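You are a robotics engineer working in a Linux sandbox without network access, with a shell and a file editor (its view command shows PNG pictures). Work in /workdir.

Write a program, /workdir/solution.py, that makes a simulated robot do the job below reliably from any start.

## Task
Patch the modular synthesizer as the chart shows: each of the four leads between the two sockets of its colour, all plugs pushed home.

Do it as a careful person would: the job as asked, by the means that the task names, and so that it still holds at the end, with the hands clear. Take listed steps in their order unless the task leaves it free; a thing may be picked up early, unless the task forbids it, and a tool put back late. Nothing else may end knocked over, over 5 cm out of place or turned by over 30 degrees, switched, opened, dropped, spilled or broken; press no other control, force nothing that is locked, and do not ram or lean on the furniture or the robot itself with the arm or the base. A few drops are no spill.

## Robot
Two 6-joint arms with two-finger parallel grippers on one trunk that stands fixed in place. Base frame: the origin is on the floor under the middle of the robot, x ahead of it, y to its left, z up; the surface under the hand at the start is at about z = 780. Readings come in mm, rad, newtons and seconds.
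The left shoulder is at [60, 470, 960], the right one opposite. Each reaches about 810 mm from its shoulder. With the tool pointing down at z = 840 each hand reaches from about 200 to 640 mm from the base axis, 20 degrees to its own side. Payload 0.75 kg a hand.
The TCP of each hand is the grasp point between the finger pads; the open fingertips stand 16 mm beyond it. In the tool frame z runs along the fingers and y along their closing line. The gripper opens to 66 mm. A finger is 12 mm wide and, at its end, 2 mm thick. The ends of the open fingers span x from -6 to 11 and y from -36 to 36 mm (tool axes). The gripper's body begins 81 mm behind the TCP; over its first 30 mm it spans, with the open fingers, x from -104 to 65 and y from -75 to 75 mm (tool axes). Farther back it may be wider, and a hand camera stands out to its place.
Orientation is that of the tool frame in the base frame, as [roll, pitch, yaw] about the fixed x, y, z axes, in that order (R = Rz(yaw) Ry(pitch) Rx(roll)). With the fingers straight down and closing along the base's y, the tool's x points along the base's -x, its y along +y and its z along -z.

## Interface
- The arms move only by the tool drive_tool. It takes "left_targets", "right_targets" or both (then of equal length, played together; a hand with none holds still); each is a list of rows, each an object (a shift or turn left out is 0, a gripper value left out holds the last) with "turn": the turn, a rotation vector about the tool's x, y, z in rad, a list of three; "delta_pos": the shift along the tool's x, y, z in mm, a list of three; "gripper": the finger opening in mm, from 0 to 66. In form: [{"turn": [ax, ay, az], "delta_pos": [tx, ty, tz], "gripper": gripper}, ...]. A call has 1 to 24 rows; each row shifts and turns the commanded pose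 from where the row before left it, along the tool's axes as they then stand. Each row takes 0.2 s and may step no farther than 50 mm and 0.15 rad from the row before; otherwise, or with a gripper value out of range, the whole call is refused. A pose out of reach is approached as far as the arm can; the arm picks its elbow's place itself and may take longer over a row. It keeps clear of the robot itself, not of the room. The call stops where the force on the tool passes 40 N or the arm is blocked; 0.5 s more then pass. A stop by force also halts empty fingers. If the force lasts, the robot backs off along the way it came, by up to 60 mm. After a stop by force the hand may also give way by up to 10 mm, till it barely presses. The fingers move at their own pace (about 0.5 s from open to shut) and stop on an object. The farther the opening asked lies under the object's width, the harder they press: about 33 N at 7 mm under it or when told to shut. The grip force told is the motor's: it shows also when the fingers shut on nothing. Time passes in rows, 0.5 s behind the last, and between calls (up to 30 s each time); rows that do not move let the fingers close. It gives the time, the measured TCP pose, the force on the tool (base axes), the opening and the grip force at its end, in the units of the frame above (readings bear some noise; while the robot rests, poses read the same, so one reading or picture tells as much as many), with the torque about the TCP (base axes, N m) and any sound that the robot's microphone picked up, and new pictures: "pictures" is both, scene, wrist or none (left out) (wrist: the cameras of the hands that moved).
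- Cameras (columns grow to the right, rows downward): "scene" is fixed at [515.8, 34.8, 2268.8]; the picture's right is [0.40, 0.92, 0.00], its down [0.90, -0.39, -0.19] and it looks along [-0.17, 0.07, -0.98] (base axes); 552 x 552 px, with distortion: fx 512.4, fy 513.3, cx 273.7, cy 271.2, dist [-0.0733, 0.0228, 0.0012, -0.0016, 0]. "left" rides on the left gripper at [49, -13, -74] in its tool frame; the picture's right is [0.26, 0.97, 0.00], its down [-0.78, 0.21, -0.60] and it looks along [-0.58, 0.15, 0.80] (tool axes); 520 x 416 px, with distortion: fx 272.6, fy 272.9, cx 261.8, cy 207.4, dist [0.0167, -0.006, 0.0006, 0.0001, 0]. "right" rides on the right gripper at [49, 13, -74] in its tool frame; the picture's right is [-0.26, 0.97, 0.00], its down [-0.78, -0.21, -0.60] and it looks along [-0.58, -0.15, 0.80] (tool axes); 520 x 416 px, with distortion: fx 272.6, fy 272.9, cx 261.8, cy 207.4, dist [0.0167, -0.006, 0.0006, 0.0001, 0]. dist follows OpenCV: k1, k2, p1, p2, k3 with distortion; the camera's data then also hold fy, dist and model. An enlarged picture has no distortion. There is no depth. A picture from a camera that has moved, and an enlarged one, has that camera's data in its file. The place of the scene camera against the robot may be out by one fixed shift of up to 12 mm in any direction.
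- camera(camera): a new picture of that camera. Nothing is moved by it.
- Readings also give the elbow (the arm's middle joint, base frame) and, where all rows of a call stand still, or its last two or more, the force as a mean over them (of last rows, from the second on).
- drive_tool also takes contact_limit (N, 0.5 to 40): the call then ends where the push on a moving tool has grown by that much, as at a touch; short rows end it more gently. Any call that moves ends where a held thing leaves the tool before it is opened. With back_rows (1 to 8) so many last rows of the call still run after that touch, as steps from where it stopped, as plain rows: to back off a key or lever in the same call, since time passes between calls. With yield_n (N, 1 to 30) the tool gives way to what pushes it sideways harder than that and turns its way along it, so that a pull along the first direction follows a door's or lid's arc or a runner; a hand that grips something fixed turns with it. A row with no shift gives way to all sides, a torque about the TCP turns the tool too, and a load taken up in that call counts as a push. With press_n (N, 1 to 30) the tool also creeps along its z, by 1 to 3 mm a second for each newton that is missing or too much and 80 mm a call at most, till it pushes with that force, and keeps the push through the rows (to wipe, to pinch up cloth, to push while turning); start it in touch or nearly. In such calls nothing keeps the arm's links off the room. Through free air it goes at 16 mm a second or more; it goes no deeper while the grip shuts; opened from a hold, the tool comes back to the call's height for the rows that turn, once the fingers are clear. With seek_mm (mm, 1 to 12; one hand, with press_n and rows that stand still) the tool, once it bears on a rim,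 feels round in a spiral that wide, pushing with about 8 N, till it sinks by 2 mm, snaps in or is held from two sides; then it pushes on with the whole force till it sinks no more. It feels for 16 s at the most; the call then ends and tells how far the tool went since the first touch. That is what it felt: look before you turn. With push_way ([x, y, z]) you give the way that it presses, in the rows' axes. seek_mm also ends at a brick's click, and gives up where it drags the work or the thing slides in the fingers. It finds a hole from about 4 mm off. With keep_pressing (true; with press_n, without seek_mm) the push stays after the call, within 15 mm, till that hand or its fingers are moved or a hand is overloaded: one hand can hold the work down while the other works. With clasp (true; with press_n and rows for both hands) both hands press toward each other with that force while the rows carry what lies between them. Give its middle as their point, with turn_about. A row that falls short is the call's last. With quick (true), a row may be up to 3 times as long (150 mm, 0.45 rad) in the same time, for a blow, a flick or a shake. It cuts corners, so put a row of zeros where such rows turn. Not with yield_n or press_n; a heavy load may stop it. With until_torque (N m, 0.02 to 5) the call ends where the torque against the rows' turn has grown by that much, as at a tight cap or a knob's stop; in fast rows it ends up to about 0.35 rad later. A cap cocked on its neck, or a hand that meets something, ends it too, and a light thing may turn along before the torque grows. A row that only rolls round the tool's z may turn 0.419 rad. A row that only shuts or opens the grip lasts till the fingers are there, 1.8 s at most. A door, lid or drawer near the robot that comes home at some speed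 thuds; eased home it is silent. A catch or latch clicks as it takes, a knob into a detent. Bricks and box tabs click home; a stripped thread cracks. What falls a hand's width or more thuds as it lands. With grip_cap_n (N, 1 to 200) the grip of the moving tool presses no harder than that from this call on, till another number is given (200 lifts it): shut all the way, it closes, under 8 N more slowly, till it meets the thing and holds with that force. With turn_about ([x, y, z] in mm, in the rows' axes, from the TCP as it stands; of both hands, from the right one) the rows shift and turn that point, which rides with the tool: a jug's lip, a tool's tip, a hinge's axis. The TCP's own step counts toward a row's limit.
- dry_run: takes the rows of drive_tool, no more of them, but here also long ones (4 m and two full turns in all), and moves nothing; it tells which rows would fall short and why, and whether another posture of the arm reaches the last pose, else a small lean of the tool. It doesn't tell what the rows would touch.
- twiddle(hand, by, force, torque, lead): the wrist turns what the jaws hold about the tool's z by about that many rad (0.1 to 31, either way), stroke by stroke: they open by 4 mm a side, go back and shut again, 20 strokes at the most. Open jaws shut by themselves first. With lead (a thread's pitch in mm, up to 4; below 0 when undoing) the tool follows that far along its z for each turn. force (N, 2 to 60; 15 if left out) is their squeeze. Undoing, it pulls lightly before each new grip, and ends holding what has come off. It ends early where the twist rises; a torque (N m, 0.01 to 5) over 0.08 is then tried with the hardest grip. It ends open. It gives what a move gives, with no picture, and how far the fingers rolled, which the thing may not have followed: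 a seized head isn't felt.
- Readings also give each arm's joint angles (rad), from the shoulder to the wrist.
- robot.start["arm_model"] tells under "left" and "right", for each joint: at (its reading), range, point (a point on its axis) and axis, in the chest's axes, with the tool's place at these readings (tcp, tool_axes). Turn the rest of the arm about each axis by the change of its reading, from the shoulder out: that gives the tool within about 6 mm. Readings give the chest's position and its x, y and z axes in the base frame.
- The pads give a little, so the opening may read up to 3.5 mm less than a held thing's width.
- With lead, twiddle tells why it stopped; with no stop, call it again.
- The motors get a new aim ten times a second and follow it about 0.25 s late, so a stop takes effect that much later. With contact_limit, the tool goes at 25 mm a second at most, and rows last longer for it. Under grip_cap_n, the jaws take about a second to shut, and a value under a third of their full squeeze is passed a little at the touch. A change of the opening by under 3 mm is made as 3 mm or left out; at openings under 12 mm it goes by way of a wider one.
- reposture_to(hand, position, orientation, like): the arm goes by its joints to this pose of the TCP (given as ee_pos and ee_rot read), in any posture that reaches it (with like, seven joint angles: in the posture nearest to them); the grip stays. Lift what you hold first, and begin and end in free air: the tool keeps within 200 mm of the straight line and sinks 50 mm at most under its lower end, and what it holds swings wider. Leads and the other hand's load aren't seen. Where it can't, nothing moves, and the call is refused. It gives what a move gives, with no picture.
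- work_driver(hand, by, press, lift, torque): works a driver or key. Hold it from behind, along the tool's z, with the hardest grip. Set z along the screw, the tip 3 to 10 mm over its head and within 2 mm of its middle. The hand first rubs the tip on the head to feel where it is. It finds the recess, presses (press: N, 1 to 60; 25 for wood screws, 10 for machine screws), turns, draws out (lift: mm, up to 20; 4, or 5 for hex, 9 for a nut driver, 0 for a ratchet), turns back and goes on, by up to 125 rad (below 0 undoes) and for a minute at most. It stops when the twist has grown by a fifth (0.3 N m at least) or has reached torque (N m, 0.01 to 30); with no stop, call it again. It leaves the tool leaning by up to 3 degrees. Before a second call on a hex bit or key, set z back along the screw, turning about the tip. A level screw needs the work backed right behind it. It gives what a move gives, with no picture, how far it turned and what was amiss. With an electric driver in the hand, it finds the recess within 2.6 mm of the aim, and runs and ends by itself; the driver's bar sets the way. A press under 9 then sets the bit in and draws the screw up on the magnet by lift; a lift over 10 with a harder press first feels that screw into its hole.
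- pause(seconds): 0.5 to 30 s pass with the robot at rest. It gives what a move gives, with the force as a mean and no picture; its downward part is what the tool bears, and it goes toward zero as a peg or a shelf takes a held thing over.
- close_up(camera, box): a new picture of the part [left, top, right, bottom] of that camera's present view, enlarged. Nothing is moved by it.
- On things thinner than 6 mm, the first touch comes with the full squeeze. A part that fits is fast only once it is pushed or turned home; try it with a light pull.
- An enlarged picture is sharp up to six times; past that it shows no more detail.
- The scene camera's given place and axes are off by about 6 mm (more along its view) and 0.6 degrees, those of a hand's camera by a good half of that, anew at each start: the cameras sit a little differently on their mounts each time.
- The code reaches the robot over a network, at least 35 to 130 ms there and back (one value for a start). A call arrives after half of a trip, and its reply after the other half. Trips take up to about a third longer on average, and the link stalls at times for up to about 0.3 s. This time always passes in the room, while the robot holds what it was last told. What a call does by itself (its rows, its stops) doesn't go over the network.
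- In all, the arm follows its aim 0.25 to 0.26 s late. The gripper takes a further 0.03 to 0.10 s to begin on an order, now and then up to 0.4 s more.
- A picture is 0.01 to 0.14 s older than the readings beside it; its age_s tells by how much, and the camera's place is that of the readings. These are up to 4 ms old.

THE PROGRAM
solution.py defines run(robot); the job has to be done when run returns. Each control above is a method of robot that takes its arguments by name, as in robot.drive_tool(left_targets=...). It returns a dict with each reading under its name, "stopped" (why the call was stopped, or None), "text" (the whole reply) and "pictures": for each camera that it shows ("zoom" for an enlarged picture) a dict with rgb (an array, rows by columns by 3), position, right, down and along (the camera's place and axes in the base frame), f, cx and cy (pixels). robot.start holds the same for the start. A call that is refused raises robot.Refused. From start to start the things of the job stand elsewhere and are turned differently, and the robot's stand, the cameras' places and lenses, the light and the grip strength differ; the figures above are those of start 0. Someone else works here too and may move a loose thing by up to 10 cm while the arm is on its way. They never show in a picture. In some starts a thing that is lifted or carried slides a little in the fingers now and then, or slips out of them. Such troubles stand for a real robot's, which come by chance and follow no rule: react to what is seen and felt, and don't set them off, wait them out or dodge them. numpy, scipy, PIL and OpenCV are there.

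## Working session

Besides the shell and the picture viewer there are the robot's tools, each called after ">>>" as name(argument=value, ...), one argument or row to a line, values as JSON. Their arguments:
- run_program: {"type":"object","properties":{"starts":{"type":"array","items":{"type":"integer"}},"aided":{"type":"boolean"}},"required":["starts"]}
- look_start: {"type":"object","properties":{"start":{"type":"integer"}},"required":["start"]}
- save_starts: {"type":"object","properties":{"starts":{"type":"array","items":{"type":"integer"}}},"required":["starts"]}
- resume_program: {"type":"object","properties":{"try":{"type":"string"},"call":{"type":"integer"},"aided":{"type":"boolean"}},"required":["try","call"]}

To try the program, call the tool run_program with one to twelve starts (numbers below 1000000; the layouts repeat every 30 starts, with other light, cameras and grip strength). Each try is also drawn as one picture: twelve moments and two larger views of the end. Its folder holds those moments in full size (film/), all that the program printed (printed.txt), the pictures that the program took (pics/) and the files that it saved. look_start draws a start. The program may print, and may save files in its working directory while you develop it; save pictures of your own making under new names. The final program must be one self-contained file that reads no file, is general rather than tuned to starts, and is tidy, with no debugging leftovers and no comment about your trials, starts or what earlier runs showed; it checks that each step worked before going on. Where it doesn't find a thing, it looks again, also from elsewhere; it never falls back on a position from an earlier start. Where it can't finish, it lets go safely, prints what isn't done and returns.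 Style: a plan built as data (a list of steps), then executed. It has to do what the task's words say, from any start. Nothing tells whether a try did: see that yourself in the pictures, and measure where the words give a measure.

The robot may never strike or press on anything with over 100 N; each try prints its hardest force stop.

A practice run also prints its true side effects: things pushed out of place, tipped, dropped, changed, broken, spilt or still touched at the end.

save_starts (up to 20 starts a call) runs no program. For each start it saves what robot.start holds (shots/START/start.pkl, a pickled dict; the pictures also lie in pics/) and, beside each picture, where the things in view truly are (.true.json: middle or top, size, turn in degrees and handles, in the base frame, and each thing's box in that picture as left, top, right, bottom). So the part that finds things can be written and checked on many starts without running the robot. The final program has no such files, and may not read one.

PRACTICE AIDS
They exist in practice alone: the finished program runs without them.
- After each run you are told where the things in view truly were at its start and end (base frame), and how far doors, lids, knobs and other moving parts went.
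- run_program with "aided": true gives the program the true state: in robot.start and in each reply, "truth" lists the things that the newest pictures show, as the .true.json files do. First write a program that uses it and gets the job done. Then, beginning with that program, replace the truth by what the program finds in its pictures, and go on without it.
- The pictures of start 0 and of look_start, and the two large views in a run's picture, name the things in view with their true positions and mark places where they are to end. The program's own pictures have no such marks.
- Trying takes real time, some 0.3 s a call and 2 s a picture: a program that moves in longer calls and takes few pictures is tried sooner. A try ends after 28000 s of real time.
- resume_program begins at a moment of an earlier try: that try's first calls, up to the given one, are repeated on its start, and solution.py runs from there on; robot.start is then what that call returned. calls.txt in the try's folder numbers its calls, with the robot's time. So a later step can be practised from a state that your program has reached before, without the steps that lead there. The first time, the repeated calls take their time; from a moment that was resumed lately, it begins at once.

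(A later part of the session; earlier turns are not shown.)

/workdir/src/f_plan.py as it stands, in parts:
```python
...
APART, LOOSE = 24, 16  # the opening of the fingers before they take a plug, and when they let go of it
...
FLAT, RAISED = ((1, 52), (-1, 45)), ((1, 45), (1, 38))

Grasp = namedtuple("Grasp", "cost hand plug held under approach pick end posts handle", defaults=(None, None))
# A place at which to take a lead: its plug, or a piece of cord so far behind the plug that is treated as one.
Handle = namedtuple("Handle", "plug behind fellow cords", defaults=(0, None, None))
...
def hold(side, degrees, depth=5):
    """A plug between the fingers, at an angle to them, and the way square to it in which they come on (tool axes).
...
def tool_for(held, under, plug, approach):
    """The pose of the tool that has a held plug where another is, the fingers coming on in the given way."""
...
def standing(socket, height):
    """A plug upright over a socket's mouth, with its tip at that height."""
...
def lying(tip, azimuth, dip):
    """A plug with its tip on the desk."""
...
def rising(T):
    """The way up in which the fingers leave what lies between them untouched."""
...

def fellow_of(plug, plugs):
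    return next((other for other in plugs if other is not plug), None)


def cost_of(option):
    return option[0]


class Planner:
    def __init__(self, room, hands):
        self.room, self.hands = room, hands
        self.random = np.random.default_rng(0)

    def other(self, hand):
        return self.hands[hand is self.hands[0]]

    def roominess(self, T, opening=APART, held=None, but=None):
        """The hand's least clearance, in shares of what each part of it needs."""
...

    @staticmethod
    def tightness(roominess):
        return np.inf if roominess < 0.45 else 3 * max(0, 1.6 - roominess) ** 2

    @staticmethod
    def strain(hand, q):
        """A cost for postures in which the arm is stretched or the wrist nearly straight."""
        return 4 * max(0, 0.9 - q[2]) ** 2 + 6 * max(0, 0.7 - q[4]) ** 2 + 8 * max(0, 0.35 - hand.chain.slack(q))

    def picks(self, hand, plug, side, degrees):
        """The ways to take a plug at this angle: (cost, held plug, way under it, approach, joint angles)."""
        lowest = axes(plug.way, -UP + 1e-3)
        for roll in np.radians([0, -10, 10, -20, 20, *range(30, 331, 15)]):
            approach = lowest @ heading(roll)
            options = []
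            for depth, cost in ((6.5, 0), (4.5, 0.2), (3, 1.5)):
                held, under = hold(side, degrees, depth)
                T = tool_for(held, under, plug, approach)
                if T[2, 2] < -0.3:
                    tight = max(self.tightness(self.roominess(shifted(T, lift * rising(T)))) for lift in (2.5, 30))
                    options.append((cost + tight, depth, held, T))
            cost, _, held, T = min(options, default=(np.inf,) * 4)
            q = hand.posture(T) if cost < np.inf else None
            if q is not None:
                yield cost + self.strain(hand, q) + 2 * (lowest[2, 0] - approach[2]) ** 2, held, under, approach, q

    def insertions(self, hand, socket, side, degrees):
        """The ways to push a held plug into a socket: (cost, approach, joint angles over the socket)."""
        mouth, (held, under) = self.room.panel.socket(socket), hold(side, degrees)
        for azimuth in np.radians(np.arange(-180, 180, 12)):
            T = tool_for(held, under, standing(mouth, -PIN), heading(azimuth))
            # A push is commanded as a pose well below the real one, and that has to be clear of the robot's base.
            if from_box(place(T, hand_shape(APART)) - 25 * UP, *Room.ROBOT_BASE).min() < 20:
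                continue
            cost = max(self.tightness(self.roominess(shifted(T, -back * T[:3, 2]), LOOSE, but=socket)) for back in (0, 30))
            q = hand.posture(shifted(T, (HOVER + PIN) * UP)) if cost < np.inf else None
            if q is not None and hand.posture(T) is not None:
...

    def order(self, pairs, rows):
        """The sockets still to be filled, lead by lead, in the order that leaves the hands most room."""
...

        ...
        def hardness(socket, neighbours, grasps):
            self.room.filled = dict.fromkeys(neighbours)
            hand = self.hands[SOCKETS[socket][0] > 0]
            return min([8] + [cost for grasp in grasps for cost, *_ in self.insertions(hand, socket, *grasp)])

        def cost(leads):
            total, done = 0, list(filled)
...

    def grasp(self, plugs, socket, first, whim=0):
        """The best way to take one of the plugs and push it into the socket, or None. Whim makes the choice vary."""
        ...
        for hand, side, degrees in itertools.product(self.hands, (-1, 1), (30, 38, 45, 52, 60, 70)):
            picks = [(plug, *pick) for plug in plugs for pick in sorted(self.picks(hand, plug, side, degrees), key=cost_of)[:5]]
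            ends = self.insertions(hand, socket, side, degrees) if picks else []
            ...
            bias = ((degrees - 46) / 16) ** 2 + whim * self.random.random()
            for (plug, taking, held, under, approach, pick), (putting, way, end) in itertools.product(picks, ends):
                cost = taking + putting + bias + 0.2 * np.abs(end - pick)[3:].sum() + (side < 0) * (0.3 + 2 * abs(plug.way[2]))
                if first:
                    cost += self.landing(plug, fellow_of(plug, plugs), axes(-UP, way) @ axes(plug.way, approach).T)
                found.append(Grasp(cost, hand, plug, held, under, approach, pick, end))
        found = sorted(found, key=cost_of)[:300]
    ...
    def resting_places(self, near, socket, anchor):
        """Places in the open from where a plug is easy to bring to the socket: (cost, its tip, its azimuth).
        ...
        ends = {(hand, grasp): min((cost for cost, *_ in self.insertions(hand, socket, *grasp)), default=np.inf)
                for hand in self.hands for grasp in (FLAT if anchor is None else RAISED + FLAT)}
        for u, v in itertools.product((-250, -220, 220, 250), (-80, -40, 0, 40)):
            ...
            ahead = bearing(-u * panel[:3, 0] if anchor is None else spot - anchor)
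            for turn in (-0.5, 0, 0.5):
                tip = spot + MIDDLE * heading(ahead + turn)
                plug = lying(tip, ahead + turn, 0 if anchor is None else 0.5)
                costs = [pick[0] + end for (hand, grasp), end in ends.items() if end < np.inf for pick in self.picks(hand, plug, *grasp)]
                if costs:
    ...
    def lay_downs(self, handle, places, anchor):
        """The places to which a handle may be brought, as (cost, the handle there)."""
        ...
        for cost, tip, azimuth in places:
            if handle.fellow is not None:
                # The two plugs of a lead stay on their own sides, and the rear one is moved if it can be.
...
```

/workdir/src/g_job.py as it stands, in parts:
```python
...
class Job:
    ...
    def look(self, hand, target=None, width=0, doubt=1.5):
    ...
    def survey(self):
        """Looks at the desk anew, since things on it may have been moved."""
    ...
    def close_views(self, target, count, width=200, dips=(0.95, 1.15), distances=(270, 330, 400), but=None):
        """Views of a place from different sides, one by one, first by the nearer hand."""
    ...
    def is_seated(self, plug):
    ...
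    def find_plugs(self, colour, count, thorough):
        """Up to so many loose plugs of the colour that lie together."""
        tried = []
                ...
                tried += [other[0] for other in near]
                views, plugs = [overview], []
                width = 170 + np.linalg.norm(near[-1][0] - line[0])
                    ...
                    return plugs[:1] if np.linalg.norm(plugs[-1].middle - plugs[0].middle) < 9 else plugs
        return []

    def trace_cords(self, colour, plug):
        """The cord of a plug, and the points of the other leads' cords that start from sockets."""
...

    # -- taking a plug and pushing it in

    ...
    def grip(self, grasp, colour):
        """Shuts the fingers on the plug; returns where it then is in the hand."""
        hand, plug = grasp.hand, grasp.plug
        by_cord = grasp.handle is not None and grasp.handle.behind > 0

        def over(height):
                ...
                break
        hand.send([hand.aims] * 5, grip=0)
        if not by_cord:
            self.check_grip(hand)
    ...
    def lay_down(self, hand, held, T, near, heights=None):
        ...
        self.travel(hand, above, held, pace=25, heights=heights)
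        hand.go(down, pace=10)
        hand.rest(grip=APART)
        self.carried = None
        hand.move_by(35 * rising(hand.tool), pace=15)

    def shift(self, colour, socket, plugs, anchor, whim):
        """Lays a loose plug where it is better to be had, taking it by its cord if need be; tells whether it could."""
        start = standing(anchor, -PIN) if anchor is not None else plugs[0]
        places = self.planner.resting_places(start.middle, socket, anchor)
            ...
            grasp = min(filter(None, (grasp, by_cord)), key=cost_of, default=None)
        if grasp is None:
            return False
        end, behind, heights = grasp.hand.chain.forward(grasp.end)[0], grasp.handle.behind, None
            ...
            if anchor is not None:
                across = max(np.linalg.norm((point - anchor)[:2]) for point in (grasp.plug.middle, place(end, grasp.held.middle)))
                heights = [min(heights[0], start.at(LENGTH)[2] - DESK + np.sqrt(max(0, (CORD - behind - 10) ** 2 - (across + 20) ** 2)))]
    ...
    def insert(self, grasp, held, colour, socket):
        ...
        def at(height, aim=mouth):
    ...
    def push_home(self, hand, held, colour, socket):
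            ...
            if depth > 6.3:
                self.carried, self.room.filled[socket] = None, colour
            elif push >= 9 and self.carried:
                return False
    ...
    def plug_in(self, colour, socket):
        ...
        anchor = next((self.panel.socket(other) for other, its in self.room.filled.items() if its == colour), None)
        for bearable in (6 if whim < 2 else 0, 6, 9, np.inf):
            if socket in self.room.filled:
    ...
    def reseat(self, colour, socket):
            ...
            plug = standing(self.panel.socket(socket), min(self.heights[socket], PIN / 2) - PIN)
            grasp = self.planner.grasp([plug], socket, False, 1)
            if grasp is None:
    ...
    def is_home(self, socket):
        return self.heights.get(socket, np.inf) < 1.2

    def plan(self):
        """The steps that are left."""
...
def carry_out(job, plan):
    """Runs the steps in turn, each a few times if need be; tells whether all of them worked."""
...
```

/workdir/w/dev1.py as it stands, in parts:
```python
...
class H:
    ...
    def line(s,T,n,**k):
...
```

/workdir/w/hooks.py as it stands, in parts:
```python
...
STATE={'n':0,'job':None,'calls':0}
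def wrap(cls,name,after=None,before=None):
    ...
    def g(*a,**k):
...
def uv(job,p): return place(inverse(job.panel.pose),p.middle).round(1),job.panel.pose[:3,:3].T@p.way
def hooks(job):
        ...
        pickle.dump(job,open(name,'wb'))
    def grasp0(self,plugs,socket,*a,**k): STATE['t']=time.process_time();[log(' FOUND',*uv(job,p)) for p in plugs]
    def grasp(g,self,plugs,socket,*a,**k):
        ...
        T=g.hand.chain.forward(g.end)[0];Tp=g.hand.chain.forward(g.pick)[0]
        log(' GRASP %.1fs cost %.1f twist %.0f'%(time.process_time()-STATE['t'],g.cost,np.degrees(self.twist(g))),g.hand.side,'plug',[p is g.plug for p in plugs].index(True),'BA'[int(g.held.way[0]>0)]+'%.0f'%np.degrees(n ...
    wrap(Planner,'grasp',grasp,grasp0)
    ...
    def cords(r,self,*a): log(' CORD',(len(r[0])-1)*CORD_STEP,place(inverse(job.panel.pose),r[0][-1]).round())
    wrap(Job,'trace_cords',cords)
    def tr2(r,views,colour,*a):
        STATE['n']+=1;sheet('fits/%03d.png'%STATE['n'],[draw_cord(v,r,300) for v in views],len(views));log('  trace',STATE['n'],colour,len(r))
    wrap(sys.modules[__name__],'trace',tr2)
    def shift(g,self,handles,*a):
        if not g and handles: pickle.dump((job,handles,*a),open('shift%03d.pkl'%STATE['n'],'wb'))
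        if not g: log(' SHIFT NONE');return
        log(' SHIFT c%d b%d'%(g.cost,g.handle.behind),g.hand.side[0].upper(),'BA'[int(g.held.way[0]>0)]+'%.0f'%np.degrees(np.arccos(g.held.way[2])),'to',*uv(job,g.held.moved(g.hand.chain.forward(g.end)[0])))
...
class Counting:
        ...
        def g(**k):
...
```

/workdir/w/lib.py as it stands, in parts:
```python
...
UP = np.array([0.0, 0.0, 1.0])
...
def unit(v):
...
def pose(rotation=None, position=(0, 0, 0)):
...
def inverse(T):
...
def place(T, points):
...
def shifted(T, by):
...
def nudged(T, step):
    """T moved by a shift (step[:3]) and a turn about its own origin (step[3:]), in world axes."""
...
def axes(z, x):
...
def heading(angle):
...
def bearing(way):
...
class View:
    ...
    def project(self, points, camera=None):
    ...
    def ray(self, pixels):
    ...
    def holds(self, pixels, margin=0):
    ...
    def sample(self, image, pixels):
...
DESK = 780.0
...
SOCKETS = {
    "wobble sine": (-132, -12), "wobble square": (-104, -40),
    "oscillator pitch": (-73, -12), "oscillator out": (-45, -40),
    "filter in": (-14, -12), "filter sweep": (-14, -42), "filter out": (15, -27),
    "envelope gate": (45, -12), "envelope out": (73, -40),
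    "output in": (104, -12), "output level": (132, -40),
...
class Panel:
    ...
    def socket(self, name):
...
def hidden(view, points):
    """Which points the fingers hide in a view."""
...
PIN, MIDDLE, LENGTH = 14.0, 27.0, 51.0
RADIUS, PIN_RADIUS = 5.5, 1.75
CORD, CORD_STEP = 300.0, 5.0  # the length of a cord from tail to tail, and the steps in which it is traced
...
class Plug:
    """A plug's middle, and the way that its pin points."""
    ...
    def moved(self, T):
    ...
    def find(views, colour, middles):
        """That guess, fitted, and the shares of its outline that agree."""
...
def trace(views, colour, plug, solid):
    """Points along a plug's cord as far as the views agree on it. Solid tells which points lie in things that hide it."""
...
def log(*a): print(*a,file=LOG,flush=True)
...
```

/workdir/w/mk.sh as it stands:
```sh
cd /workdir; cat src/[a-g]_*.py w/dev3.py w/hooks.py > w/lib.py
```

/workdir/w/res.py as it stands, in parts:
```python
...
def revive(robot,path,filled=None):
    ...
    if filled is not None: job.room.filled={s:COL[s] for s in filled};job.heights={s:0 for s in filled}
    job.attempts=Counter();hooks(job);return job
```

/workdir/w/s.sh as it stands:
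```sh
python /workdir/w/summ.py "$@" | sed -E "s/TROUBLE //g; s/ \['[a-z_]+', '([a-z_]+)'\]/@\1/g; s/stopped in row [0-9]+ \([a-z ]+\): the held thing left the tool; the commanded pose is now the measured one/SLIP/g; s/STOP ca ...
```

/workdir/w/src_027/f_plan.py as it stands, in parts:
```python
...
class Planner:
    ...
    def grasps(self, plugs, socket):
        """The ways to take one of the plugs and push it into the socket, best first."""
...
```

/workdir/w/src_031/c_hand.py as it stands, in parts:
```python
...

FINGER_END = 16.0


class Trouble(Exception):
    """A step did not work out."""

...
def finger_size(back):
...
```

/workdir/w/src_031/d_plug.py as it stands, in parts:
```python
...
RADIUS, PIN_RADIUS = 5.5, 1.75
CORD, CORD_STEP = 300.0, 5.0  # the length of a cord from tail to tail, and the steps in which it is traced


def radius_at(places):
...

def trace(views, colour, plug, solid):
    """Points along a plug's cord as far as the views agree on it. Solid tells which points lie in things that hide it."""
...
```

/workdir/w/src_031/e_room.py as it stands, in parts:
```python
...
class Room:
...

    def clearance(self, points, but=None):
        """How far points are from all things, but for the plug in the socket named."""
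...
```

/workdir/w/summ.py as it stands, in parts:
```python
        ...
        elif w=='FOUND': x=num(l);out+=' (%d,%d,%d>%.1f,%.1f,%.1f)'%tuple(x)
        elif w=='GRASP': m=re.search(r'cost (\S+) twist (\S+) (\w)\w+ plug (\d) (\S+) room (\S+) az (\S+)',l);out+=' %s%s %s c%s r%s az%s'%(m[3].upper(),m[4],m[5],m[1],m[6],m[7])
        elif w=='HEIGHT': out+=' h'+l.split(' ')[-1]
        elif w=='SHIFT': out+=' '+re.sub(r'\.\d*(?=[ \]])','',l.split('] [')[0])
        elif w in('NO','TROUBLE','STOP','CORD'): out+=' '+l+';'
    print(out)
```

```bash
cd /workdir; cp -r src w/src_033; python - <<'E'
def edit(p,*pairs):
    s=open(p).read()
    for a,b in pairs:
        if isinstance(a,tuple):
            i=s.index(a[0]);j=s.index(a[1],i);s=s[:i]+b+s[j:]
        else:
            assert s.count(a)==1,(s.count(a),a);s=s.replace(a,b)
    open(p,'w').write(s)
edit('src/c_hand.py',('''FINGER_END = 16.0
''','''FINGER_END = 16.0
# The gripper's body, its two cameras and the wrist, as boxes in the tool's axes.
HAND_BOXES = (((-35, -75, -135), (25, 75, -72)), ((-104, -25, -135), (0, 25, -86)),
              ((25, -28, -112), (66, 28, -66)), ((-42, -42, -260), (42, 42, -135)))
'''))
edit('src/e_room.py',('''    def clearance(self, points, but=None):''','''    def caught(self, cord):
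        """The number of the point at which a traced cord runs in under other gear, or None."""
        outside = np.where(cord[:, 2] < DESK + 10, self.lookup(self.from_gear, cord), np.inf)
        if outside.min() < -3 or outside[-1] < 10 and len(cord) * CORD_STEP < CORD - 20:
            return int(np.argmax(outside <= max(outside.min(), 0)))
        return None

    def away_from_gear(self, point):
        rows, columns = np.nonzero(self.from_gear < 0)
        steps = point[:2] - np.stack([self.XS[columns], self.YS[rows]], 1)
        return heading(bearing(steps[np.linalg.norm(steps, axis=1) < 110].sum(0)))

    def clearance(self, points, but=None):'''))
edit('src/f_plan.py',
(('# A place at which to take a lead','Post = '),'''# A place at which to take a lead: a plug, or a piece of cord so far behind the loose plug that is treated as one.
# The cords are the points that the hand has to mind there; the fellow is the lead's other plug, if that is loose too.
Handle = namedtuple("Handle", "plug cords fellow behind loose", defaults=(None, None, 0, None))
'''),
(('def fellow_of','def cost_of'),'''def cord_handles(cord, others, anchored, loose):
    """Handles on a traced cord, near its loose plug: at its far end if the trace began at an anchored plug."""
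    along = np.arange(len(cord)) * CORD_STEP
    behind = LENGTH - MIDDLE + (CORD - along if anchored else along)
    return [Handle(Plug(cord[k], (cord[k + 2] - cord[k - 2]) * (1 if anchored else -1)),
                   np.vstack([others, cord[abs(along - along[k]) > 45]]), None, behind[k], loose)
            for k in range(2, len(cord) - 3, 3) if 40 < behind[k] < 175]


'''),
('''        self.random = np.random.default_rng(0)
''','''        self.random = np.random.default_rng(0)
        # Where leads were let go of since a plug last went in.
        self.laid = []
'''),
(('    def picks(self','    def insertions'),'''    @staticmethod
    def snag(T, handle):
        """A cost for the cords that the open hand would pinch or shove as it comes down on a handle."""
        if handle.cords is None:
            return 0
        if handle.behind:
            x, y, z = (local := place(inverse(T), handle.cords)).T
            low, high, _ = finger_size(FINGER_END - z)
            if ((abs(z + 20) < 40) & (x > low - 4) & (x < high + 4) & (abs(y) < APART / 2 + 2)).any():
                return np.inf
            return min(3, 0.3 * (cKDTree(hand_shape(APART)).query(local)[0] < 11).sum())
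        # A cord that is shoved close behind its plug takes the plug along.
        lifts = np.arange(0, 110, 4.0)[:, None]
        local = place(inverse(shifted(T, -8 * rising(T))), handle.cords - lifts[..., None] * rising(T))
        shoved = (lifts * (np.min([from_box(local, *box) for box in HAND_BOXES], axis=0) < 2)).max(0)
        return min(4.5, (shoved * np.clip((260 - CORD_STEP * np.arange(len(shoved))) / 160, 0, 1)).max() / 6)

    def picks(self, hand, handle, side, degrees):
        """The ways to take a handle at this angle: (cost, held plug, way under it, approach, joint angles)."""
        lowest = axes(handle.plug.way, -UP + 1e-3)
        for roll in np.radians([0, -10, 10, -20, 20, *range(30, 331, 15)]):
            approach = lowest @ heading(roll)
            options = []
            for depth, cost in ((6.5, 0), (4.5, 0.2), (3, 1.5)):
                held, under = hold(side, degrees, depth)
                T = tool_for(held, under, handle.plug, approach)
                if T[2, 2] < -0.3:
                    tight = max(self.tightness(self.roominess(shifted(T, lift * rising(T)))) for lift in (2.5, 30))
                    options.append((cost + tight, depth, held, T))
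            cost, _, held, T = min(options, default=(np.inf,) * 4)
            q = hand.posture(T) if cost < np.inf else None
            if q is not None:
                cost += self.strain(hand, q) + self.snag(T, handle) + 2 * (lowest[2, 0] - approach[2]) ** 2
                yield cost, held, under, approach, q

'''),
('''    def order(self, pairs, rows):''','''    def hardness(self, socket, grasps):
        """The least cost of pushing a plug into a socket with one of these grasps."""
        hand = self.hands[SOCKETS[socket][0] > 0]
        return min([8] + [cost for grasp in grasps for cost, *_ in self.insertions(hand, socket, *grasp)])

    def order(self, pairs, rows):'''),
('''            hand = self.hands[SOCKETS[socket][0] > 0]
            return min([8] + [cost for grasp in grasps for cost, *_ in self.insertions(hand, socket, *grasp)])

        def cost''','''            return self.hardness(socket, grasps)

        def cost'''),
('''    def grasp(self, plugs, socket, first, whim=0):''','''    def grasp(self, handles, socket, first, whim=0):'''),
('''            picks = [(plug, *pick) for plug in plugs for pick in sorted(self.picks(hand, plug, side, degrees), key=cost_of)[:5]]''',
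'''            picks = [(handle, *pick) for handle in handles
                     for pick in sorted(self.picks(hand, handle, side, degrees), key=cost_of)[:5]]'''),
('''            for (plug, taking, held, under, approach, pick), (putting, way, end) in itertools.product(picks, ends):
''','''            for (handle, taking, held, under, approach, pick), (putting, way, end) in itertools.product(picks, ends):
                plug = handle.plug
'''),
("fellow_of(plug, plugs)","handle.fellow"),
("Grasp(cost, hand, plug, held, under, approach, pick, end)","Grasp(cost, hand, handle, held, under, approach, pick, end)"),
('''"cost hand plug held under approach pick end posts handle", defaults=(None, None))''','''"cost hand handle held under approach pick end posts", defaults=(None, None))'''),
('''                plug = lying(tip, ahead + turn, 0 if anchor is None else 0.5)
                costs = [pick[0] + end for (hand, grasp), end in ends.items() if end < np.inf for pick in self.picks(hand, plug, *grasp)]''',
'''                handle = Handle(lying(tip, ahead + turn, 0 if anchor is None else 0.5))
                costs = [pick[0] + end for (hand, grasp), end in ends.items() if end < np.inf
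                         for pick in self.picks(hand, handle, *grasp)]'''),
(('''    @staticmethod
    def snag(T, cords)''','''    @staticmethod
    def twist'''),'''    def lay_downs(self, grasp, places, anchor):
        """Poses of the tool that lay the plug in one of the places, if the cord behind it is straight: (cost, pose)."""
        handle, rear, found = grasp.handle, self.room.panel.pose[:3, 1], []
        bend = 0 if handle.loose is None else np.linalg.norm(handle.loose.middle - handle.plug.at(MIDDLE - handle.behind)) / 30
        for cost, tip, azimuth in places:
            if handle.fellow is not None:
                # The two plugs of a lead stay on their own sides, and the rear one is moved if it can be.
                side = np.sign((handle.plug.middle - handle.fellow.middle) @ rear)
                step = lying(tip, azimuth, 0).middle - handle.fellow.middle
                if side * step @ rear < 30 or np.linalg.norm(step) > 200:
                    continue
                cost += 2 * (side < 0)
            for dip in (0,) if anchor is None else (0.3, 0.55, 0.8):
                plug = lying(tip, azimuth, dip)
                laid = Plug(plug.at(MIDDLE + handle.behind), plug.way)
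                if within_tether(laid.middle, handle, anchor) and (
                        not handle.behind or self.room.clearance(laid.at((0, MIDDLE, LENGTH))).min() > 12 * dip):
                    found.append((cost + dip + bend, laid))
        return [(cost + abs(roll), tool_for(grasp.held, grasp.under, laid, axes(laid.way, -UP) @ heading(roll)))
                for cost, laid in sorted(found, key=cost_of)[:10] for roll in (0, -0.5, 0.5)]

    def drags(self, grasp, places, anchor):
        """Poses of the tool that bring the plug near one of the places, if the cord behind it keeps its shape."""
        handle, found = grasp.handle, []
        if handle.loose is None or not places:
            return []
        costs, tips, azimuths = (np.array(column) for column in zip(*places))
        pivot, T = pose(position=handle.plug.middle), tool_for(grasp.held, grasp.under, handle.plug, grasp.approach)
        for turn, way, length in itertools.product((-1.2, -0.6, 0, 0.6, 1.2), np.arange(12) * np.pi / 6, (30, 55, 80, 110)):
            move = nudged(pivot, np.r_[length * heading(way), turn * UP]) @ inverse(pivot)
            plug = handle.loose.moved(move)
            if within_tether(place(move, handle.plug.middle), handle, anchor):
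                off = np.linalg.norm((tips - plug.at(0))[:, :2], axis=1) / 25 + 1 - np.cos(azimuths - bearing(plug.way))
                found.append(((costs + off).min() + 0.5 * abs(turn), plug, move @ T))
        return [(cost, T) for cost, plug, T in sorted(found, key=cost_of)[:12]
                if self.room.from_known(plug.at((0, MIDDLE, LENGTH))).min() > 20]

    def tugs(self, grasp, spot, behind):
        """Poses of the tool that draw out the piece of cord that is caught at a spot, so far behind the plug."""
        found, length = [], behind - grasp.handle.behind + 45
        if length > 75:
            away = bearing(self.room.away_from_gear(spot))
            for turn, lag, roll in itertools.product((0, -0.3, 0.3), (0, -0.6, 0.6), (0, -0.5, 0.5)):
                middle = (spot + length * heading(away + turn)) * (1, 1, 0) + (DESK + RADIUS + 3) * UP
                laid = Plug(middle, heading(away + turn + lag))
                T = tool_for(grasp.held, grasp.under, laid, axes(laid.way, -UP) @ heading(roll))
                found.append((3 * abs(turn) + abs(lag) + abs(roll), T))
        return found

    def shift(self, handles, endings, whim=0):
        """The best way to take a lead by one of the handles, at any angle, and bring it to one of the endings; or None."""
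        picks = []
        for handle, hand, side, degrees in itertools.product(handles, self.hands, (-1, 1), (45, 60, 75, 90)):
            bias = ((degrees - 80) / 35) ** 2 + (handle.behind / 75) ** 2 + whim * self.random.random()
            picks += [Grasp(cost + bias, hand, handle, *rest)
                      for cost, *rest in sorted(self.picks(hand, handle, side, degrees), key=cost_of)[:2]]
        best = Grasp(np.inf, *[None] * 5)
        for grasp in sorted(picks, key=cost_of):
            for then, T in endings(grasp) if grasp.cost < best.cost else ():
                cost = grasp.cost + then + 2.5 * sum(np.linalg.norm(T[:3, 3] - old) < 22 for old in self.laid)
                if cost < best.cost:
                    T = shifted(T, 2.5 * UP)
                    cost += self.tightness(self.roominess(T))
                    end = grasp.hand.posture(T) if cost < best.cost else None
                    if end is not None:
                        cost += self.strain(grasp.hand, end) + 0.4 * np.abs(end - grasp.pick)[3:].sum()
                        best = min(best, grasp._replace(cost=cost, end=end), key=cost_of)
        return best if best.hand else None

'''),
('''def cost_of(option)''','''def within_tether(point, handle, anchor):
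    return anchor is None or np.linalg.norm(point - anchor) < CORD - handle.behind - 20


def cost_of(option)'''),
('''end posts", defaults=(None, None))''','''end posts", defaults=(None, None, None))'''),
)
edit('src/g_job.py',
('''"""Up to so many loose plugs of the colour that lie together."""''','''"""Up to so many loose plugs of the colour that lie together, as handles."""'''),
(('                views, plugs = [overview], []','        return []\n'),'''                views, wides, plugs = [overview], [overview], []
                target, width = (line[0] + near[-1][0]) / 2 + 10 * UP, 170 + np.linalg.norm(near[-1][0] - line[0])
                for hand, view in self.close_views(target, 4, width):
                    views.append(view)
                    wides.append(self.look(hand, target, 520))
                    fits = [Plug.find(views, colour, other) for other in near] if len(views) > 2 else []
                    plugs = [plug for plug, shares in fits if sum(share > 0.6 for share in shares) >= 3 and not self.is_seated(plug)]
                    if len(plugs) == len(near) or fits and max(max(shares[1:]) for _, shares in fits) < 0.45:
                        break
                if plugs:
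                    pair = plugs if np.linalg.norm(plugs[-1].middle - plugs[0].middle) > 9 else [plugs[0], None]
                    return [Handle(plug, trace(wides, colour, plug, self.room.solid), fellow)
                            for plug, fellow in (pair, pair[::-1]) if plug]
'''),
(('''    @staticmethod
    def cord_handles''','    # -- taking'),''),
('''        hand, plug = grasp.hand, grasp.plug
        by_cord = grasp.handle is not None and grasp.handle.behind > 0
''','''        hand, plug, by_cord = grasp.hand, grasp.handle.plug, grasp.handle.behind > 0
'''),
('''                break
        hand.send([hand.aims] * 5, grip=0)''','''                break
        if np.linalg.norm(plug.middle - before.middle) > 7:
            raise Trouble(f"the {colour} plug slides away from the hand")
        hand.send([hand.aims] * 5, grip=0)'''),
(('    def shift(self, colour','        if grasp is None:\n            return False'),'''    def free(self, colour, handles, whim):
        """Draws a cord that runs under other gear out along the desk, straight away from that gear; tells whether it did."""
        options = []
        for handle in handles:
            k = self.room.caught(handle.cords)
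            if k is not None:
                tugs = functools.partial(self.planner.tugs, spot=handle.cords[k], behind=LENGTH - MIDDLE + k * CORD_STEP)
                on_cord = cord_handles(handle.cords[:k + 1], np.empty((0, 3)), False, None)
                options.append(self.planner.shift([handle, *on_cord], tugs, whim))
        grasp = min(filter(None, options), key=cost_of, default=None)
        if grasp is None:
            return False
        hand, held = grasp.hand, self.grip(grasp, colour)
        hand.move_by(5 * UP, pace=8)
        hand.go(grasp.end, held.middle, pace=8)
        self.release(hand)
        return True

    def shift(self, colour, socket, handles, anchor, whim):
        """Lays a loose plug where it is better to be had, taking it by its cord if need be; tells whether it could."""
        loose = handles[0].plug if handles else None
        start = loose if anchor is None else standing(anchor, -PIN)
        places = self.planner.resting_places(start.middle, socket, anchor)

        def endings(grasp):
            return self.planner.lay_downs(grasp, places, anchor) + self.planner.drags(grasp, places, anchor)

        grasp = self.planner.shift(handles, endings, whim)
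        if grasp is None or grasp.cost > 7 + whim:
            cord, others = self.trace_cords(colour, start)
            if np.linalg.norm(cord - standing(self.panel.socket(socket), -PIN).middle, axis=1).min() < 5:
                self.room.filled[socket] = colour
                return True
            by_cord = self.planner.shift(cord_handles(cord, others, anchor is not None, loose), endings, whim)
            grasp = min(filter(None, (grasp, by_cord)), key=cost_of, default=None)
'''),
("for point in (grasp.plug.middle, place(end, grasp.held.middle)))","for point in (grasp.handle.plug.middle, place(end, grasp.held.middle)))"),
('''        hand.go(down, pace=10)
        hand.rest(grip=APART)
        self.carried = None
''','''        hand.go(down, pace=10)
        self.release(hand)

    def release(self, hand):
        hand.rest(grip=APART)
        self.carried = None
        self.planner.laid.append(hand.tool[:3, 3])
'''),
('''                self.carried, self.room.filled[socket] = None, colour
''','''                self.carried, self.planner.laid, self.room.filled[socket] = None, [], colour
'''),
(('        for bearable in','        if grasp is None:\n            raise Trouble(f"the {colour} plug cannot'),'''        hardness, freed = self.planner.hardness(socket, FLAT if anchor is None else RAISED), 0
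        for bearable in (5.5 if whim < 2 else 0, 5.5, 8.5, 8.5, np.inf):
            if socket in self.room.filled:
                return
            self.survey()
            handles = self.find_plugs(colour, 2 if anchor is None else 1, thorough=anchor is None or whim == 2)
            if not handles and anchor is None:
                raise Trouble(f"no {colour} plug is to be seen")
            if anchor is None and freed < 2 and bearable < np.inf and self.free(colour, handles, whim):
                freed += 1
                continue
            grasp = self.planner.grasp(handles, socket, anchor is None, whim)
            cost = np.inf if grasp is None else grasp.cost - hardness - whim
            if cost <= bearable or not self.shift(colour, socket, handles, anchor, whim):
                break
'''),
("self.planner.grasp([plug], socket, False, 1)","self.planner.grasp([Handle(plug)], socket, False, 1)"),
("np.inf) < 1.2","np.inf) < 0.8"),
)
edit('w/hooks.py',
("[log(' FOUND',*uv(job,p)) for p in plugs]","[log(' FOUND',*uv(job,p.plug)) for p in plugs]"),
("[p is g.plug for p in plugs]","[p is g.handle for p in plugs]"),
("'room %.1f'%self.roominess(shifted(Tp,2.5*UP))","'room %.1f'%self.snag(Tp,g.handle)"),
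("    def tr2(r,views,colour,*a):\n","    wrap(Room,'caught',lambda r,self,c:log('  caught' if r is None else ' CAUGHT',r,len(c),self.lookup(self.from_gear,c).min().round(),self.lookup(self.from_gear,c)[-1].round()))\n    def tr2(r,views,colour,*a):\n"),
("        if not g and handles: pickle.dump((job,handles,*a),open('shift%03d.pkl'%STATE['n'],'wb'))\n",""),
("if not g: log(' SHIFT NONE');return","if not g: log(' SHIFT NONE') if handles else 0;return"),
)
edit('w/summ.py',("'STOP','CORD')","'STOP','CORD','CAUGHT')"),("' %s%s %s c%s r%s az%s'","' %s%s %s c%s n%s az%s'"))
edit('w/res.py',("job.attempts=Counter();","job.attempts=Counter();job.planner.laid=[];"))
E
sh w/mk.sh; cat > solution.py <<'E'
import sys;sys.path.insert(0,'/workdir/w')
from res import *
def run(robot):
    job=revive(robot,'/workdir/runs/033_start8/job0417.pkl')
    carry_out(job,job.plan()+[('inspect',)])
E
```

```text
(no output)
```

>>> resume_program(
  try="runs/033_start8",
  call=417,
)

```text
start 8: the program ran to its end; ended at 1443 s after 369 calls; force stops 0; side effects: none; picture: runs/035_start8/film.png
truly, at the start (base frame, mm): red patch lead middle [477.0, 245.0, 783.0]; red patch plug middle [445.0, 152.0, 785.0], turned -166.0 degrees; red patch plug middle [489.0, 147.0, 785.0], turned -168.0 degrees; green patch lead middle [627.0, 215.0, 783.0]; green patch plug middle [555.0, 147.0, 785.0], turned 159.0 degrees; green patch plug middle [592.0, 123.0, 785.0], turned -73.0 degrees; yellow patch lead middle [415.0, -427.0, 783.0]; yellow patch plug middle [434.0, -330.0, 785.0], turned 164.0 degrees; yellow patch plug middle [474.0, -348.0, 785.0], turned 175.0 degrees; blue patch lead middle [572.0, -428.0, 783.0]; blue patch plug middle [525.0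, -341.0, 785.0], turned -120.0 degrees; blue patch plug middle [567.0, -329.0, 785.0], turned -146.0 degrees; wobble knob middle [577.0, 31.0, 838.0], turned to -0.0 degrees (shut -135.0, open 135.0); oscillator knob middle [573.0, -28.0, 838.0], turned to -0.0 degrees (shut -135.0, open 135.0); output knob middle [563.0, -205.0, 838.0], turned to -0.0 degrees (shut -135.0, open 135.0); modular synthesizer middle [530.0, -84.0, 806.0], turned -93.0 degrees
truly, at the end (base frame, mm): red patch lead middle [553.0, -35.0, 902.0]; green patch lead middle [540.0, -5.0, 916.0]; green patch plug middle [489.0, -68.0, 842.0], turned 156.0 degrees; green patch plug middle [525.0, 48.0, 842.0], turned 42.0 degrees; yellow patch lead middle [524.0, -139.0, 932.0]; yellow patch plug middle [512.0, -188.0, 842.0], turned 45.0 degrees; yellow patch plug middle [502.0, -98.0, 842.0], turned -23.0 degrees; blue patch lead middle [518.0, -187.0, 925.0]; blue patch plug middle [482.0, -214.0, 842.0], turned 123.0 degrees; blue patch plug middle [486.0, -155.0, 842.0], turned -36.0 degrees
truly, parts that move: wobble knob turns from -135 (shut) to 135 (open) degrees: -0 at the start, -0 to -0 on the way, -0 at the end; oscillator knob turns from -135 (shut) to 135 (open) degrees: -0 at the start, -0 to -0 on the way, -0 at the end; output knob turns from -135 (shut) to 135 (open) degrees: -0 at the start, -0 to -0 on the way, -0 at the end; guitar channel fader slides from 0 (shut) to 72 (open) mm: 0 at the start, 0 to 0 on the way, 0 at the end; keys channel fader slides from 0 (shut) to 72 (open) mm: 0 at the start, 0 to 0 on the way, 0 at the end; spare channel fader slides from 0 (shut) to 72 (open) mm: 0 at the start, 0 to 0 on the way, 0 at the end; step two button slides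 from 0 (shut) to 3 (open) mm: -0 at the start, -0 to -0 on the way, -0 at the end; step three button slides from 0 (shut) to 3 (open) mm: -0 at the start, -0 to -0 on the way, -0 at the end
```

```bash
cd /workdir; sh w/s.sh runs/035_start8 | cut -c1-900; grep -i "caught" runs/035_start8/log.txt | tr '\n' ';'; cd runs/035_start8; python ../../w/mont.py /workdir/w/m0.png 4 0.55 s0[1-8].png
```

```text
== runs/035_start8
g fil.sweep #3: s1 CAUGHT 32 71 -9.0 41.0; SH c3 b109 L A90 to [-204 -66 -39. s2 CAUGHT 36 55 -6.0 8.0; SH c5 b0 L A75 to [-397 -118 -39. CAUGHT 34 71 -8.0 34.0; SH c4 b124 L A90 to [-233 -57 -39. s3 (-234,13,-45>0.9,-0.5,-0.0) (-212,50,-45>0.9,-0.5,-0.0) L0 B60 c15.3 n0.2 az-24 SH c5 b0 L B75 to [-250 -40 -42. s4 (-248,-40,-45>0.8,-0.6,0.0) (-212,50,-45>0.9,-0.5,-0.0) L0 A52 c12.1 n0.0 az-24 SH c3 b0 L B75 to [-250 -0 -42. s5 (-232,-10,-45>1.0,-0.2,-0.0) (-212,50,-45>0.9,-0.5,-0.0) L0 A52 c11.1 n0.0 az-24 h0.1
g wob.sine #174: s6 (-214,-121,-44>-0.8,-0.6,0.0) L0 A70 c5.6 n0.0 az0 SH c1 b0 L A90 to [-221 -40 -35.2 s7 (-247,-39,-45>-0.8,-0.6,-0.0) L0 A70 c10.7 n1.7 az0 SH c1 b0 L A90 to [-251 -40 -35.2 s8 (-249,-38,-45>-0.9,-0.5,-0.0) L0 A70 c10.2 n1.9 az0 SH c3 b0 L A90 to [-253 0 -30. s9 (-256,2,-44>-1.0,-0.1,-0.0) NG SH c4 b0 L B90 to [-221 0 -35.2 s10 (-268,7,-44>-1.0,-0.1,-0.0) L0 A70 c11.5 n2.0 az0 h0.3
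inspect #339: s11 h-0.0 hinf h0.3 h0.0 h0.1 h0.5 h0.2 h0.4 h0.5
  caught None 57 -6.0 20.0; CAUGHT 32 71 -9.0 41.0; CAUGHT 36 55 -6.0 8.0; CAUGHT 34 71 -8.0 34.0;
```

View /workdir/w/m0.png

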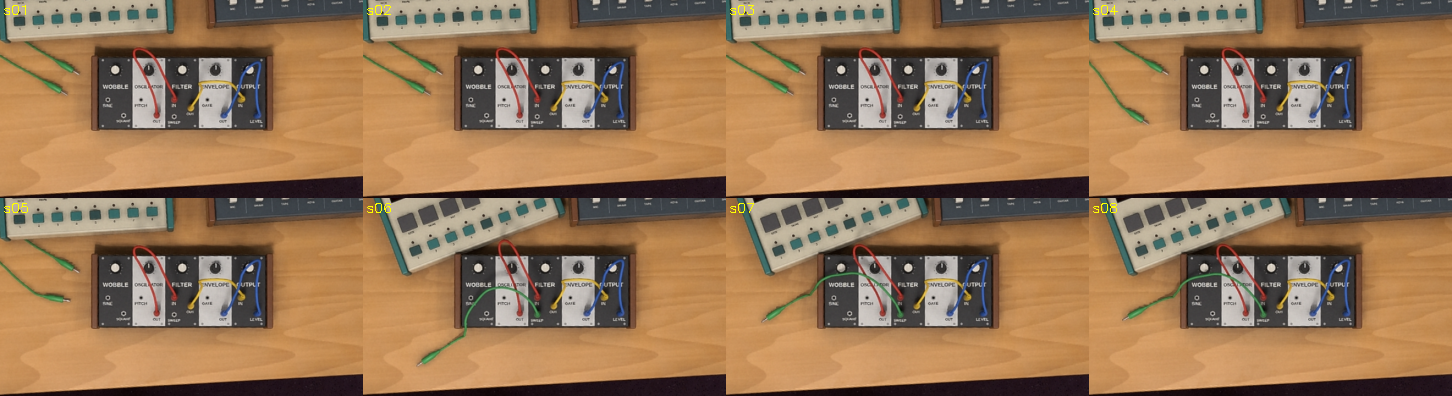

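```bash
cd /workdir/runs/035_start8; grep -E "trace|SHIFT|edge" log.txt | head -12 | sed -E 's/ +/ /g' | cut -c1-120; python ../../w/mont.py /workdir/w/m0.png 1 1 $(grep trace log.txt | head -2 | awk '{printf "fits/%03d.png ",$2}')
```

```text
 trace 5 green 57
 trace 6 green 71
 SHIFT c3 b109 L A90 to [-204.6 -66.4 -39. ] [ 0.08 -1. -0. ]
 edge F1 miss [-1.65 1.51 -2.46] z 798.0 rot [1.39 7.74 2.28] F [-4.4 1.7 0.7] 
 edge F1 miss [-0.31 0.73 -0.9 ] z 799.6 rot [-0.22 3.08 1.05] F [-2.7 0.8 -0.8] 
 trace 11 green 55
 trace 12 green 71
 SHIFT c5 b0 L A75 to [-397.4 -118.4 -39. ] [-0.24 -0.97 -0. ]
 SHIFT c4 b124 L A90 to [-233.9 -57.8 -39. ] [-0.22 -0.98 -0. ]
 edge F1 miss [-1.64 0.3 -2.02] z 799.9 rot [-4.98 6.86 5.59] F [-4.4 2.7 0.3] 
 edge F1 miss [-0.81 -0.05 -1.17] z 800.7 rot [-2.77 5.99 4.12] F [-3.1 2. 0.3] 
 trace 17 green 71
```

View /workdir/w/m0.png

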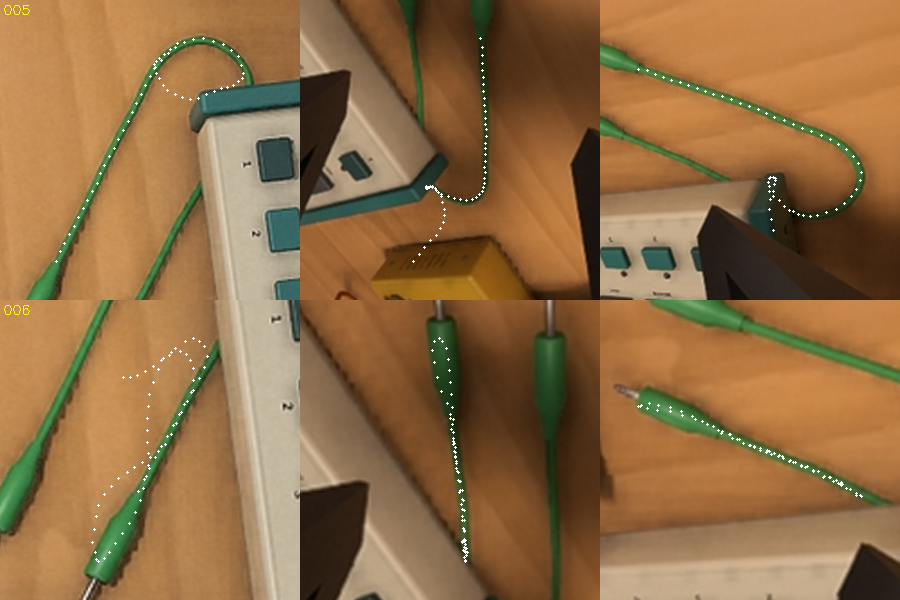

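```bash
cd /workdir; cat > w/ed.py <<'E'
def edit(p,*pairs):
    p='/workdir/'+p;s=open(p).read()
    for a,b in pairs:
        if isinstance(a,tuple):
            i=s.index(a[0]);j=s.index(a[1],i) if a[1] else len(s);s=s[:i]+b+s[j:]
        else:
            assert s.count(a)==1,(s.count(a),a);s=s.replace(a,b)
    open(p,'w').write(s)
E
cd w; python - <<'E'
from ed import edit
edit('src/d_plug.py',(('def trace(',None),'''def cord_evidence(view, colour, near):
    """How well each pixel of a view bears out that a cord passes there."""
    evidence = np.clip(thickness(view, colour, near)[0] + 1.5, -4, 3)
    coarse = np.stack(np.meshgrid(*(np.linspace(0, size - 1, 64) for size in view.size)), -1)
    fingers = hidden(view, view.pose[:3, 3] + 125 * view.ray(coarse).reshape(-1, 3)).reshape(64, 64).astype(np.uint8)
    fingers = cv2.resize(cv2.dilate(fingers, np.ones((3, 3), np.uint8)), view.rgb.shape[1::-1])
    return np.where(fingers, np.maximum(evidence, UNSEEN), evidence)


def trace(views, colour, plug, solid):
    """Points along a plug's cord as far as the views agree on it. Solid tells which points lie in things that hide it."""
    images = [cord_evidence(view, colour, plug.middle) for view in views]
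    bends = np.array([(0, 0)] + [0.15 * ring * heading(k * np.pi / 3 / ring)[:2] for ring in (1, 2, 3) for k in range(6 * ring)])
    own = plug.at(np.arange(1, LENGTH + 1, CORD_STEP))
    paths, ways, scores, best = own[None], -plug.way[None], np.zeros(1), (0, own)
    for _ in range(int((CORD + LENGTH) / CORD_STEP)):
        across = unit(np.cross(ways, (0.53, 0.29, 0.1)))
        ways = unit(ways[:, None] + bends @ np.stack([across, np.cross(ways, across)], 1))
        points = paths[:, -1:] + CORD_STEP * ways
        doubled = np.linalg.norm(paths[:, :-6] - paths[:, -1:], axis=2).min(1) < 7
        scores = (scores - 3 * len(views) * doubled)[:, None] - 8 * (bends ** 2).sum(1) - 20 * solid(points)
        matches = []
        for view, image in zip(views, images):
            pixels = view.project(points)
            behind = solid(points + np.multiply.outer((6, 20, 40), unit(view.pose[:3, 3] - points))).any(0)
            matches.append(np.where(view.holds(pixels) & ~behind, view.sample(image, pixels), UNSEEN))
        # Where there are views to spare, something may be in the way in one of them.
        worst = np.minimum(np.min(matches, 0), 0)
        scores = scores + np.sum(matches, 0) + (0.5 if len(views) < 4 else -0.6) * worst - 1
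        order = np.argsort(-scores, axis=None)[:3000]
        _, first = np.unique(np.round(points.reshape(-1, 3)[order] / 1.5), axis=0, return_index=True)
        rows, columns = np.unravel_index(order[np.sort(first)[:250]], scores.shape)
        paths = np.concatenate([paths[rows], points[rows, columns, None]], 1)
        ways, scores = ways[rows, columns], scores[rows, columns]
        best = max(best, (scores[0], paths[0]), key=lambda option: option[0])
    return best[1][len(own) - 1:]
'''),('''in which it is traced
''','''in which it is traced
UNSEEN = -0.3  # the evidence for a cord at a place that a view does not show
'''))
edit('src/e_room.py',(('        outside = np.where(cord','    def away_from'),'''        outside = self.lookup(self.from_gear, cord)
        touching = np.flatnonzero((outside < 5) & (cord[:, 2] < DESK + 12))
        if len(touching) and (outside.min() < -3 or len(cord) - touching[-1] < 6 and len(cord) * CORD_STEP < CORD - 20):
            return touching[0]
        return None

'''))
edit('src/f_plan.py',("for grasp in (FLAT if anchor is None else RAISED + FLAT)}","for grasp in FLAT + ((1, 60),)}"),
("            for turn in (-0.5, 0, 0.5):\n                tip = spot","            for turn in (-0.5, 0, 0.5) if anchor is None else (-1.2, -0.6, 0, 0.6, 1.2):\n                tip = spot"),
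("0 if anchor is None else 0.5))","0 if anchor is None else 0.15))"))
edit('src/g_job.py',("(5.5 if whim < 2 else 0, 5.5, 8.5, 8.5, np.inf)","(6.5 if whim < 2 else 0, 7, 8.5, 10, np.inf)"))
edit('w/hooks.py',("log('  trace',STATE['n'],colour,len(r))","log('  trace',STATE['n'],colour,len(r));os.environ.get('DUMP') and pickle.dump((job,views,colour,a[0]),open('fits/%03d.tr'%STATE['n'],'wb'))"))
E
cd ..; sh w/mk.sh; cat > solution.py <<'E'
import sys;sys.path.insert(0,'/workdir/w')
from res import *
os.environ['DUMP']='1'
def run(robot):
    job=revive(robot,'/workdir/runs/033_start8/job0417.pkl')
    for k in range(3):
        job.survey()
        if not job.free('green',job.find_plugs('green',2,True),0): break
    cv2.imwrite('end.png',job.scene.look(place(job.panel.pose,(-280,60,-50)),450).rgb[...,::-1])
E
```

```text
(no output)
```

>>> resume_program(
  try="runs/033_start8",
  call=417,
)

```text
start 8: the program ran to its end; ended at 836 s after 76 calls; force stops 0; side effects: none; picture: runs/036_start8/film.png
truly, at the start (base frame, mm): red patch lead middle [477.0, 245.0, 783.0]; red patch plug middle [445.0, 152.0, 785.0], turned -166.0 degrees; red patch plug middle [489.0, 147.0, 785.0], turned -168.0 degrees; green patch lead middle [627.0, 215.0, 783.0]; green patch plug middle [555.0, 147.0, 785.0], turned 159.0 degrees; green patch plug middle [592.0, 123.0, 785.0], turned -73.0 degrees; yellow patch lead middle [415.0, -427.0, 783.0]; yellow patch plug middle [434.0, -330.0, 785.0], turned 164.0 degrees; yellow patch plug middle [474.0, -348.0, 785.0], turned 175.0 degrees; blue patch lead middle [572.0, -428.0, 783.0]; blue patch plug middle [525.0, -341.0, 785.0], turned -120.0 degrees; blue patch plug middle [567.0, -329.0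, 785.0], turned -146.0 degrees; wobble knob middle [577.0, 31.0, 838.0], turned to -0.0 degrees (shut -135.0, open 135.0); oscillator knob middle [573.0, -28.0, 838.0], turned to -0.0 degrees (shut -135.0, open 135.0); output knob middle [563.0, -205.0, 838.0], turned to -0.0 degrees (shut -135.0, open 135.0); modular synthesizer middle [530.0, -84.0, 806.0], turned -93.0 degrees
truly, at the end (base frame, mm): red patch lead middle [548.0, -38.0, 913.0]; red patch plug middle [493.0, -37.0, 842.0], turned 105.0 degrees; green patch lead middle [527.0, 276.0, 782.0]; green patch plug middle [394.0, 382.0, 785.0], turned -12.0 degrees; green patch plug middle [605.0, 135.0, 787.0], turned 86.0 degrees; yellow patch lead middle [523.0, -139.0, 932.0]; yellow patch plug middle [512.0, -188.0, 842.0], turned 46.0 degrees; yellow patch plug middle [502.0, -98.0, 842.0], turned -24.0 degrees; blue patch lead middle [517.0, -186.0, 926.0]; blue patch plug middle [482.0, -214.0, 842.0], turned 124.0 degrees; blue patch plug middle [486.0, -155.0, 842.0], turned -37.0 degrees; patch chart middle [526.0, 512.0, 835.0], turned -89.0 degrees; wire selector middle [688.0, 425.0, 834.0], turned to -50.0 degrees (shut -50.0, open 50.0); cable test button middle [688.0, 345.0, 828.0], slid to -0.0 (shut 0.0, open 3.0); step one button middle [637.0, 176.0, 825.0], slid to -0.0 (shut 0.0, open 3.0); cable tester middle [730.0, 390.0, 802.0], turned -90.0 degrees
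truly, parts that move: wobble knob turns from -135 (shut) to 135 (open) degrees: -0 at the start, -0 to -0 on the way, -0 at the end; oscillator knob turns from -135 (shut) to 135 (open) degrees: -0 at the start, -0 to -0 on the way, -0 at the end; output knob turns from -135 (shut) to 135 (open) degrees: -0 at the start, -0 to -0 on the way, -0 at the end; guitar channel fader slides from 0 (shut) to 72 (open) mm: 0 at the start, 0 to 0 on the way, 0 at the end; keys channel fader slides from 0 (shut) to 72 (open) mm: 0 at the start, 0 to 0 on the way, 0 at the end; spare channel fader slides from 0 (shut) to 72 (open) mm: 0 at the start, 0 to 0 on the way, 0 at the end; step two button slides from 0 (shut) to 3 (open) mm: -0 at the start, -0 to -0 on the way, -0 at the end; step three button slides from 0 (shut) to 3 (open) mm: -0 at the start, -0 to -0 on the way, -0 at the end
```

```bash
cd /workdir/runs/036_start8; sh ../../w/s.sh . | cut -c1-600; python ../../w/mont.py /workdir/w/m0.png 4 0.55 s0[1-3].png end.png
```

```text
== . s1 CAUGHT 35 55 -9.0 -8.0; SH c4 b0 L A75 to [-388 -116 -39. CAUGHT 11 39 -9.0 -4.0; SH NONE s2 CAUGHT 37 71 -9.0 -8.0; SH c0 b0 L A75 to [-437 -138 -39. s3 CAUGHT 45 48 -4.0 -4.0; SH c0 b0 L A75 to [-466 -178 -39.
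```

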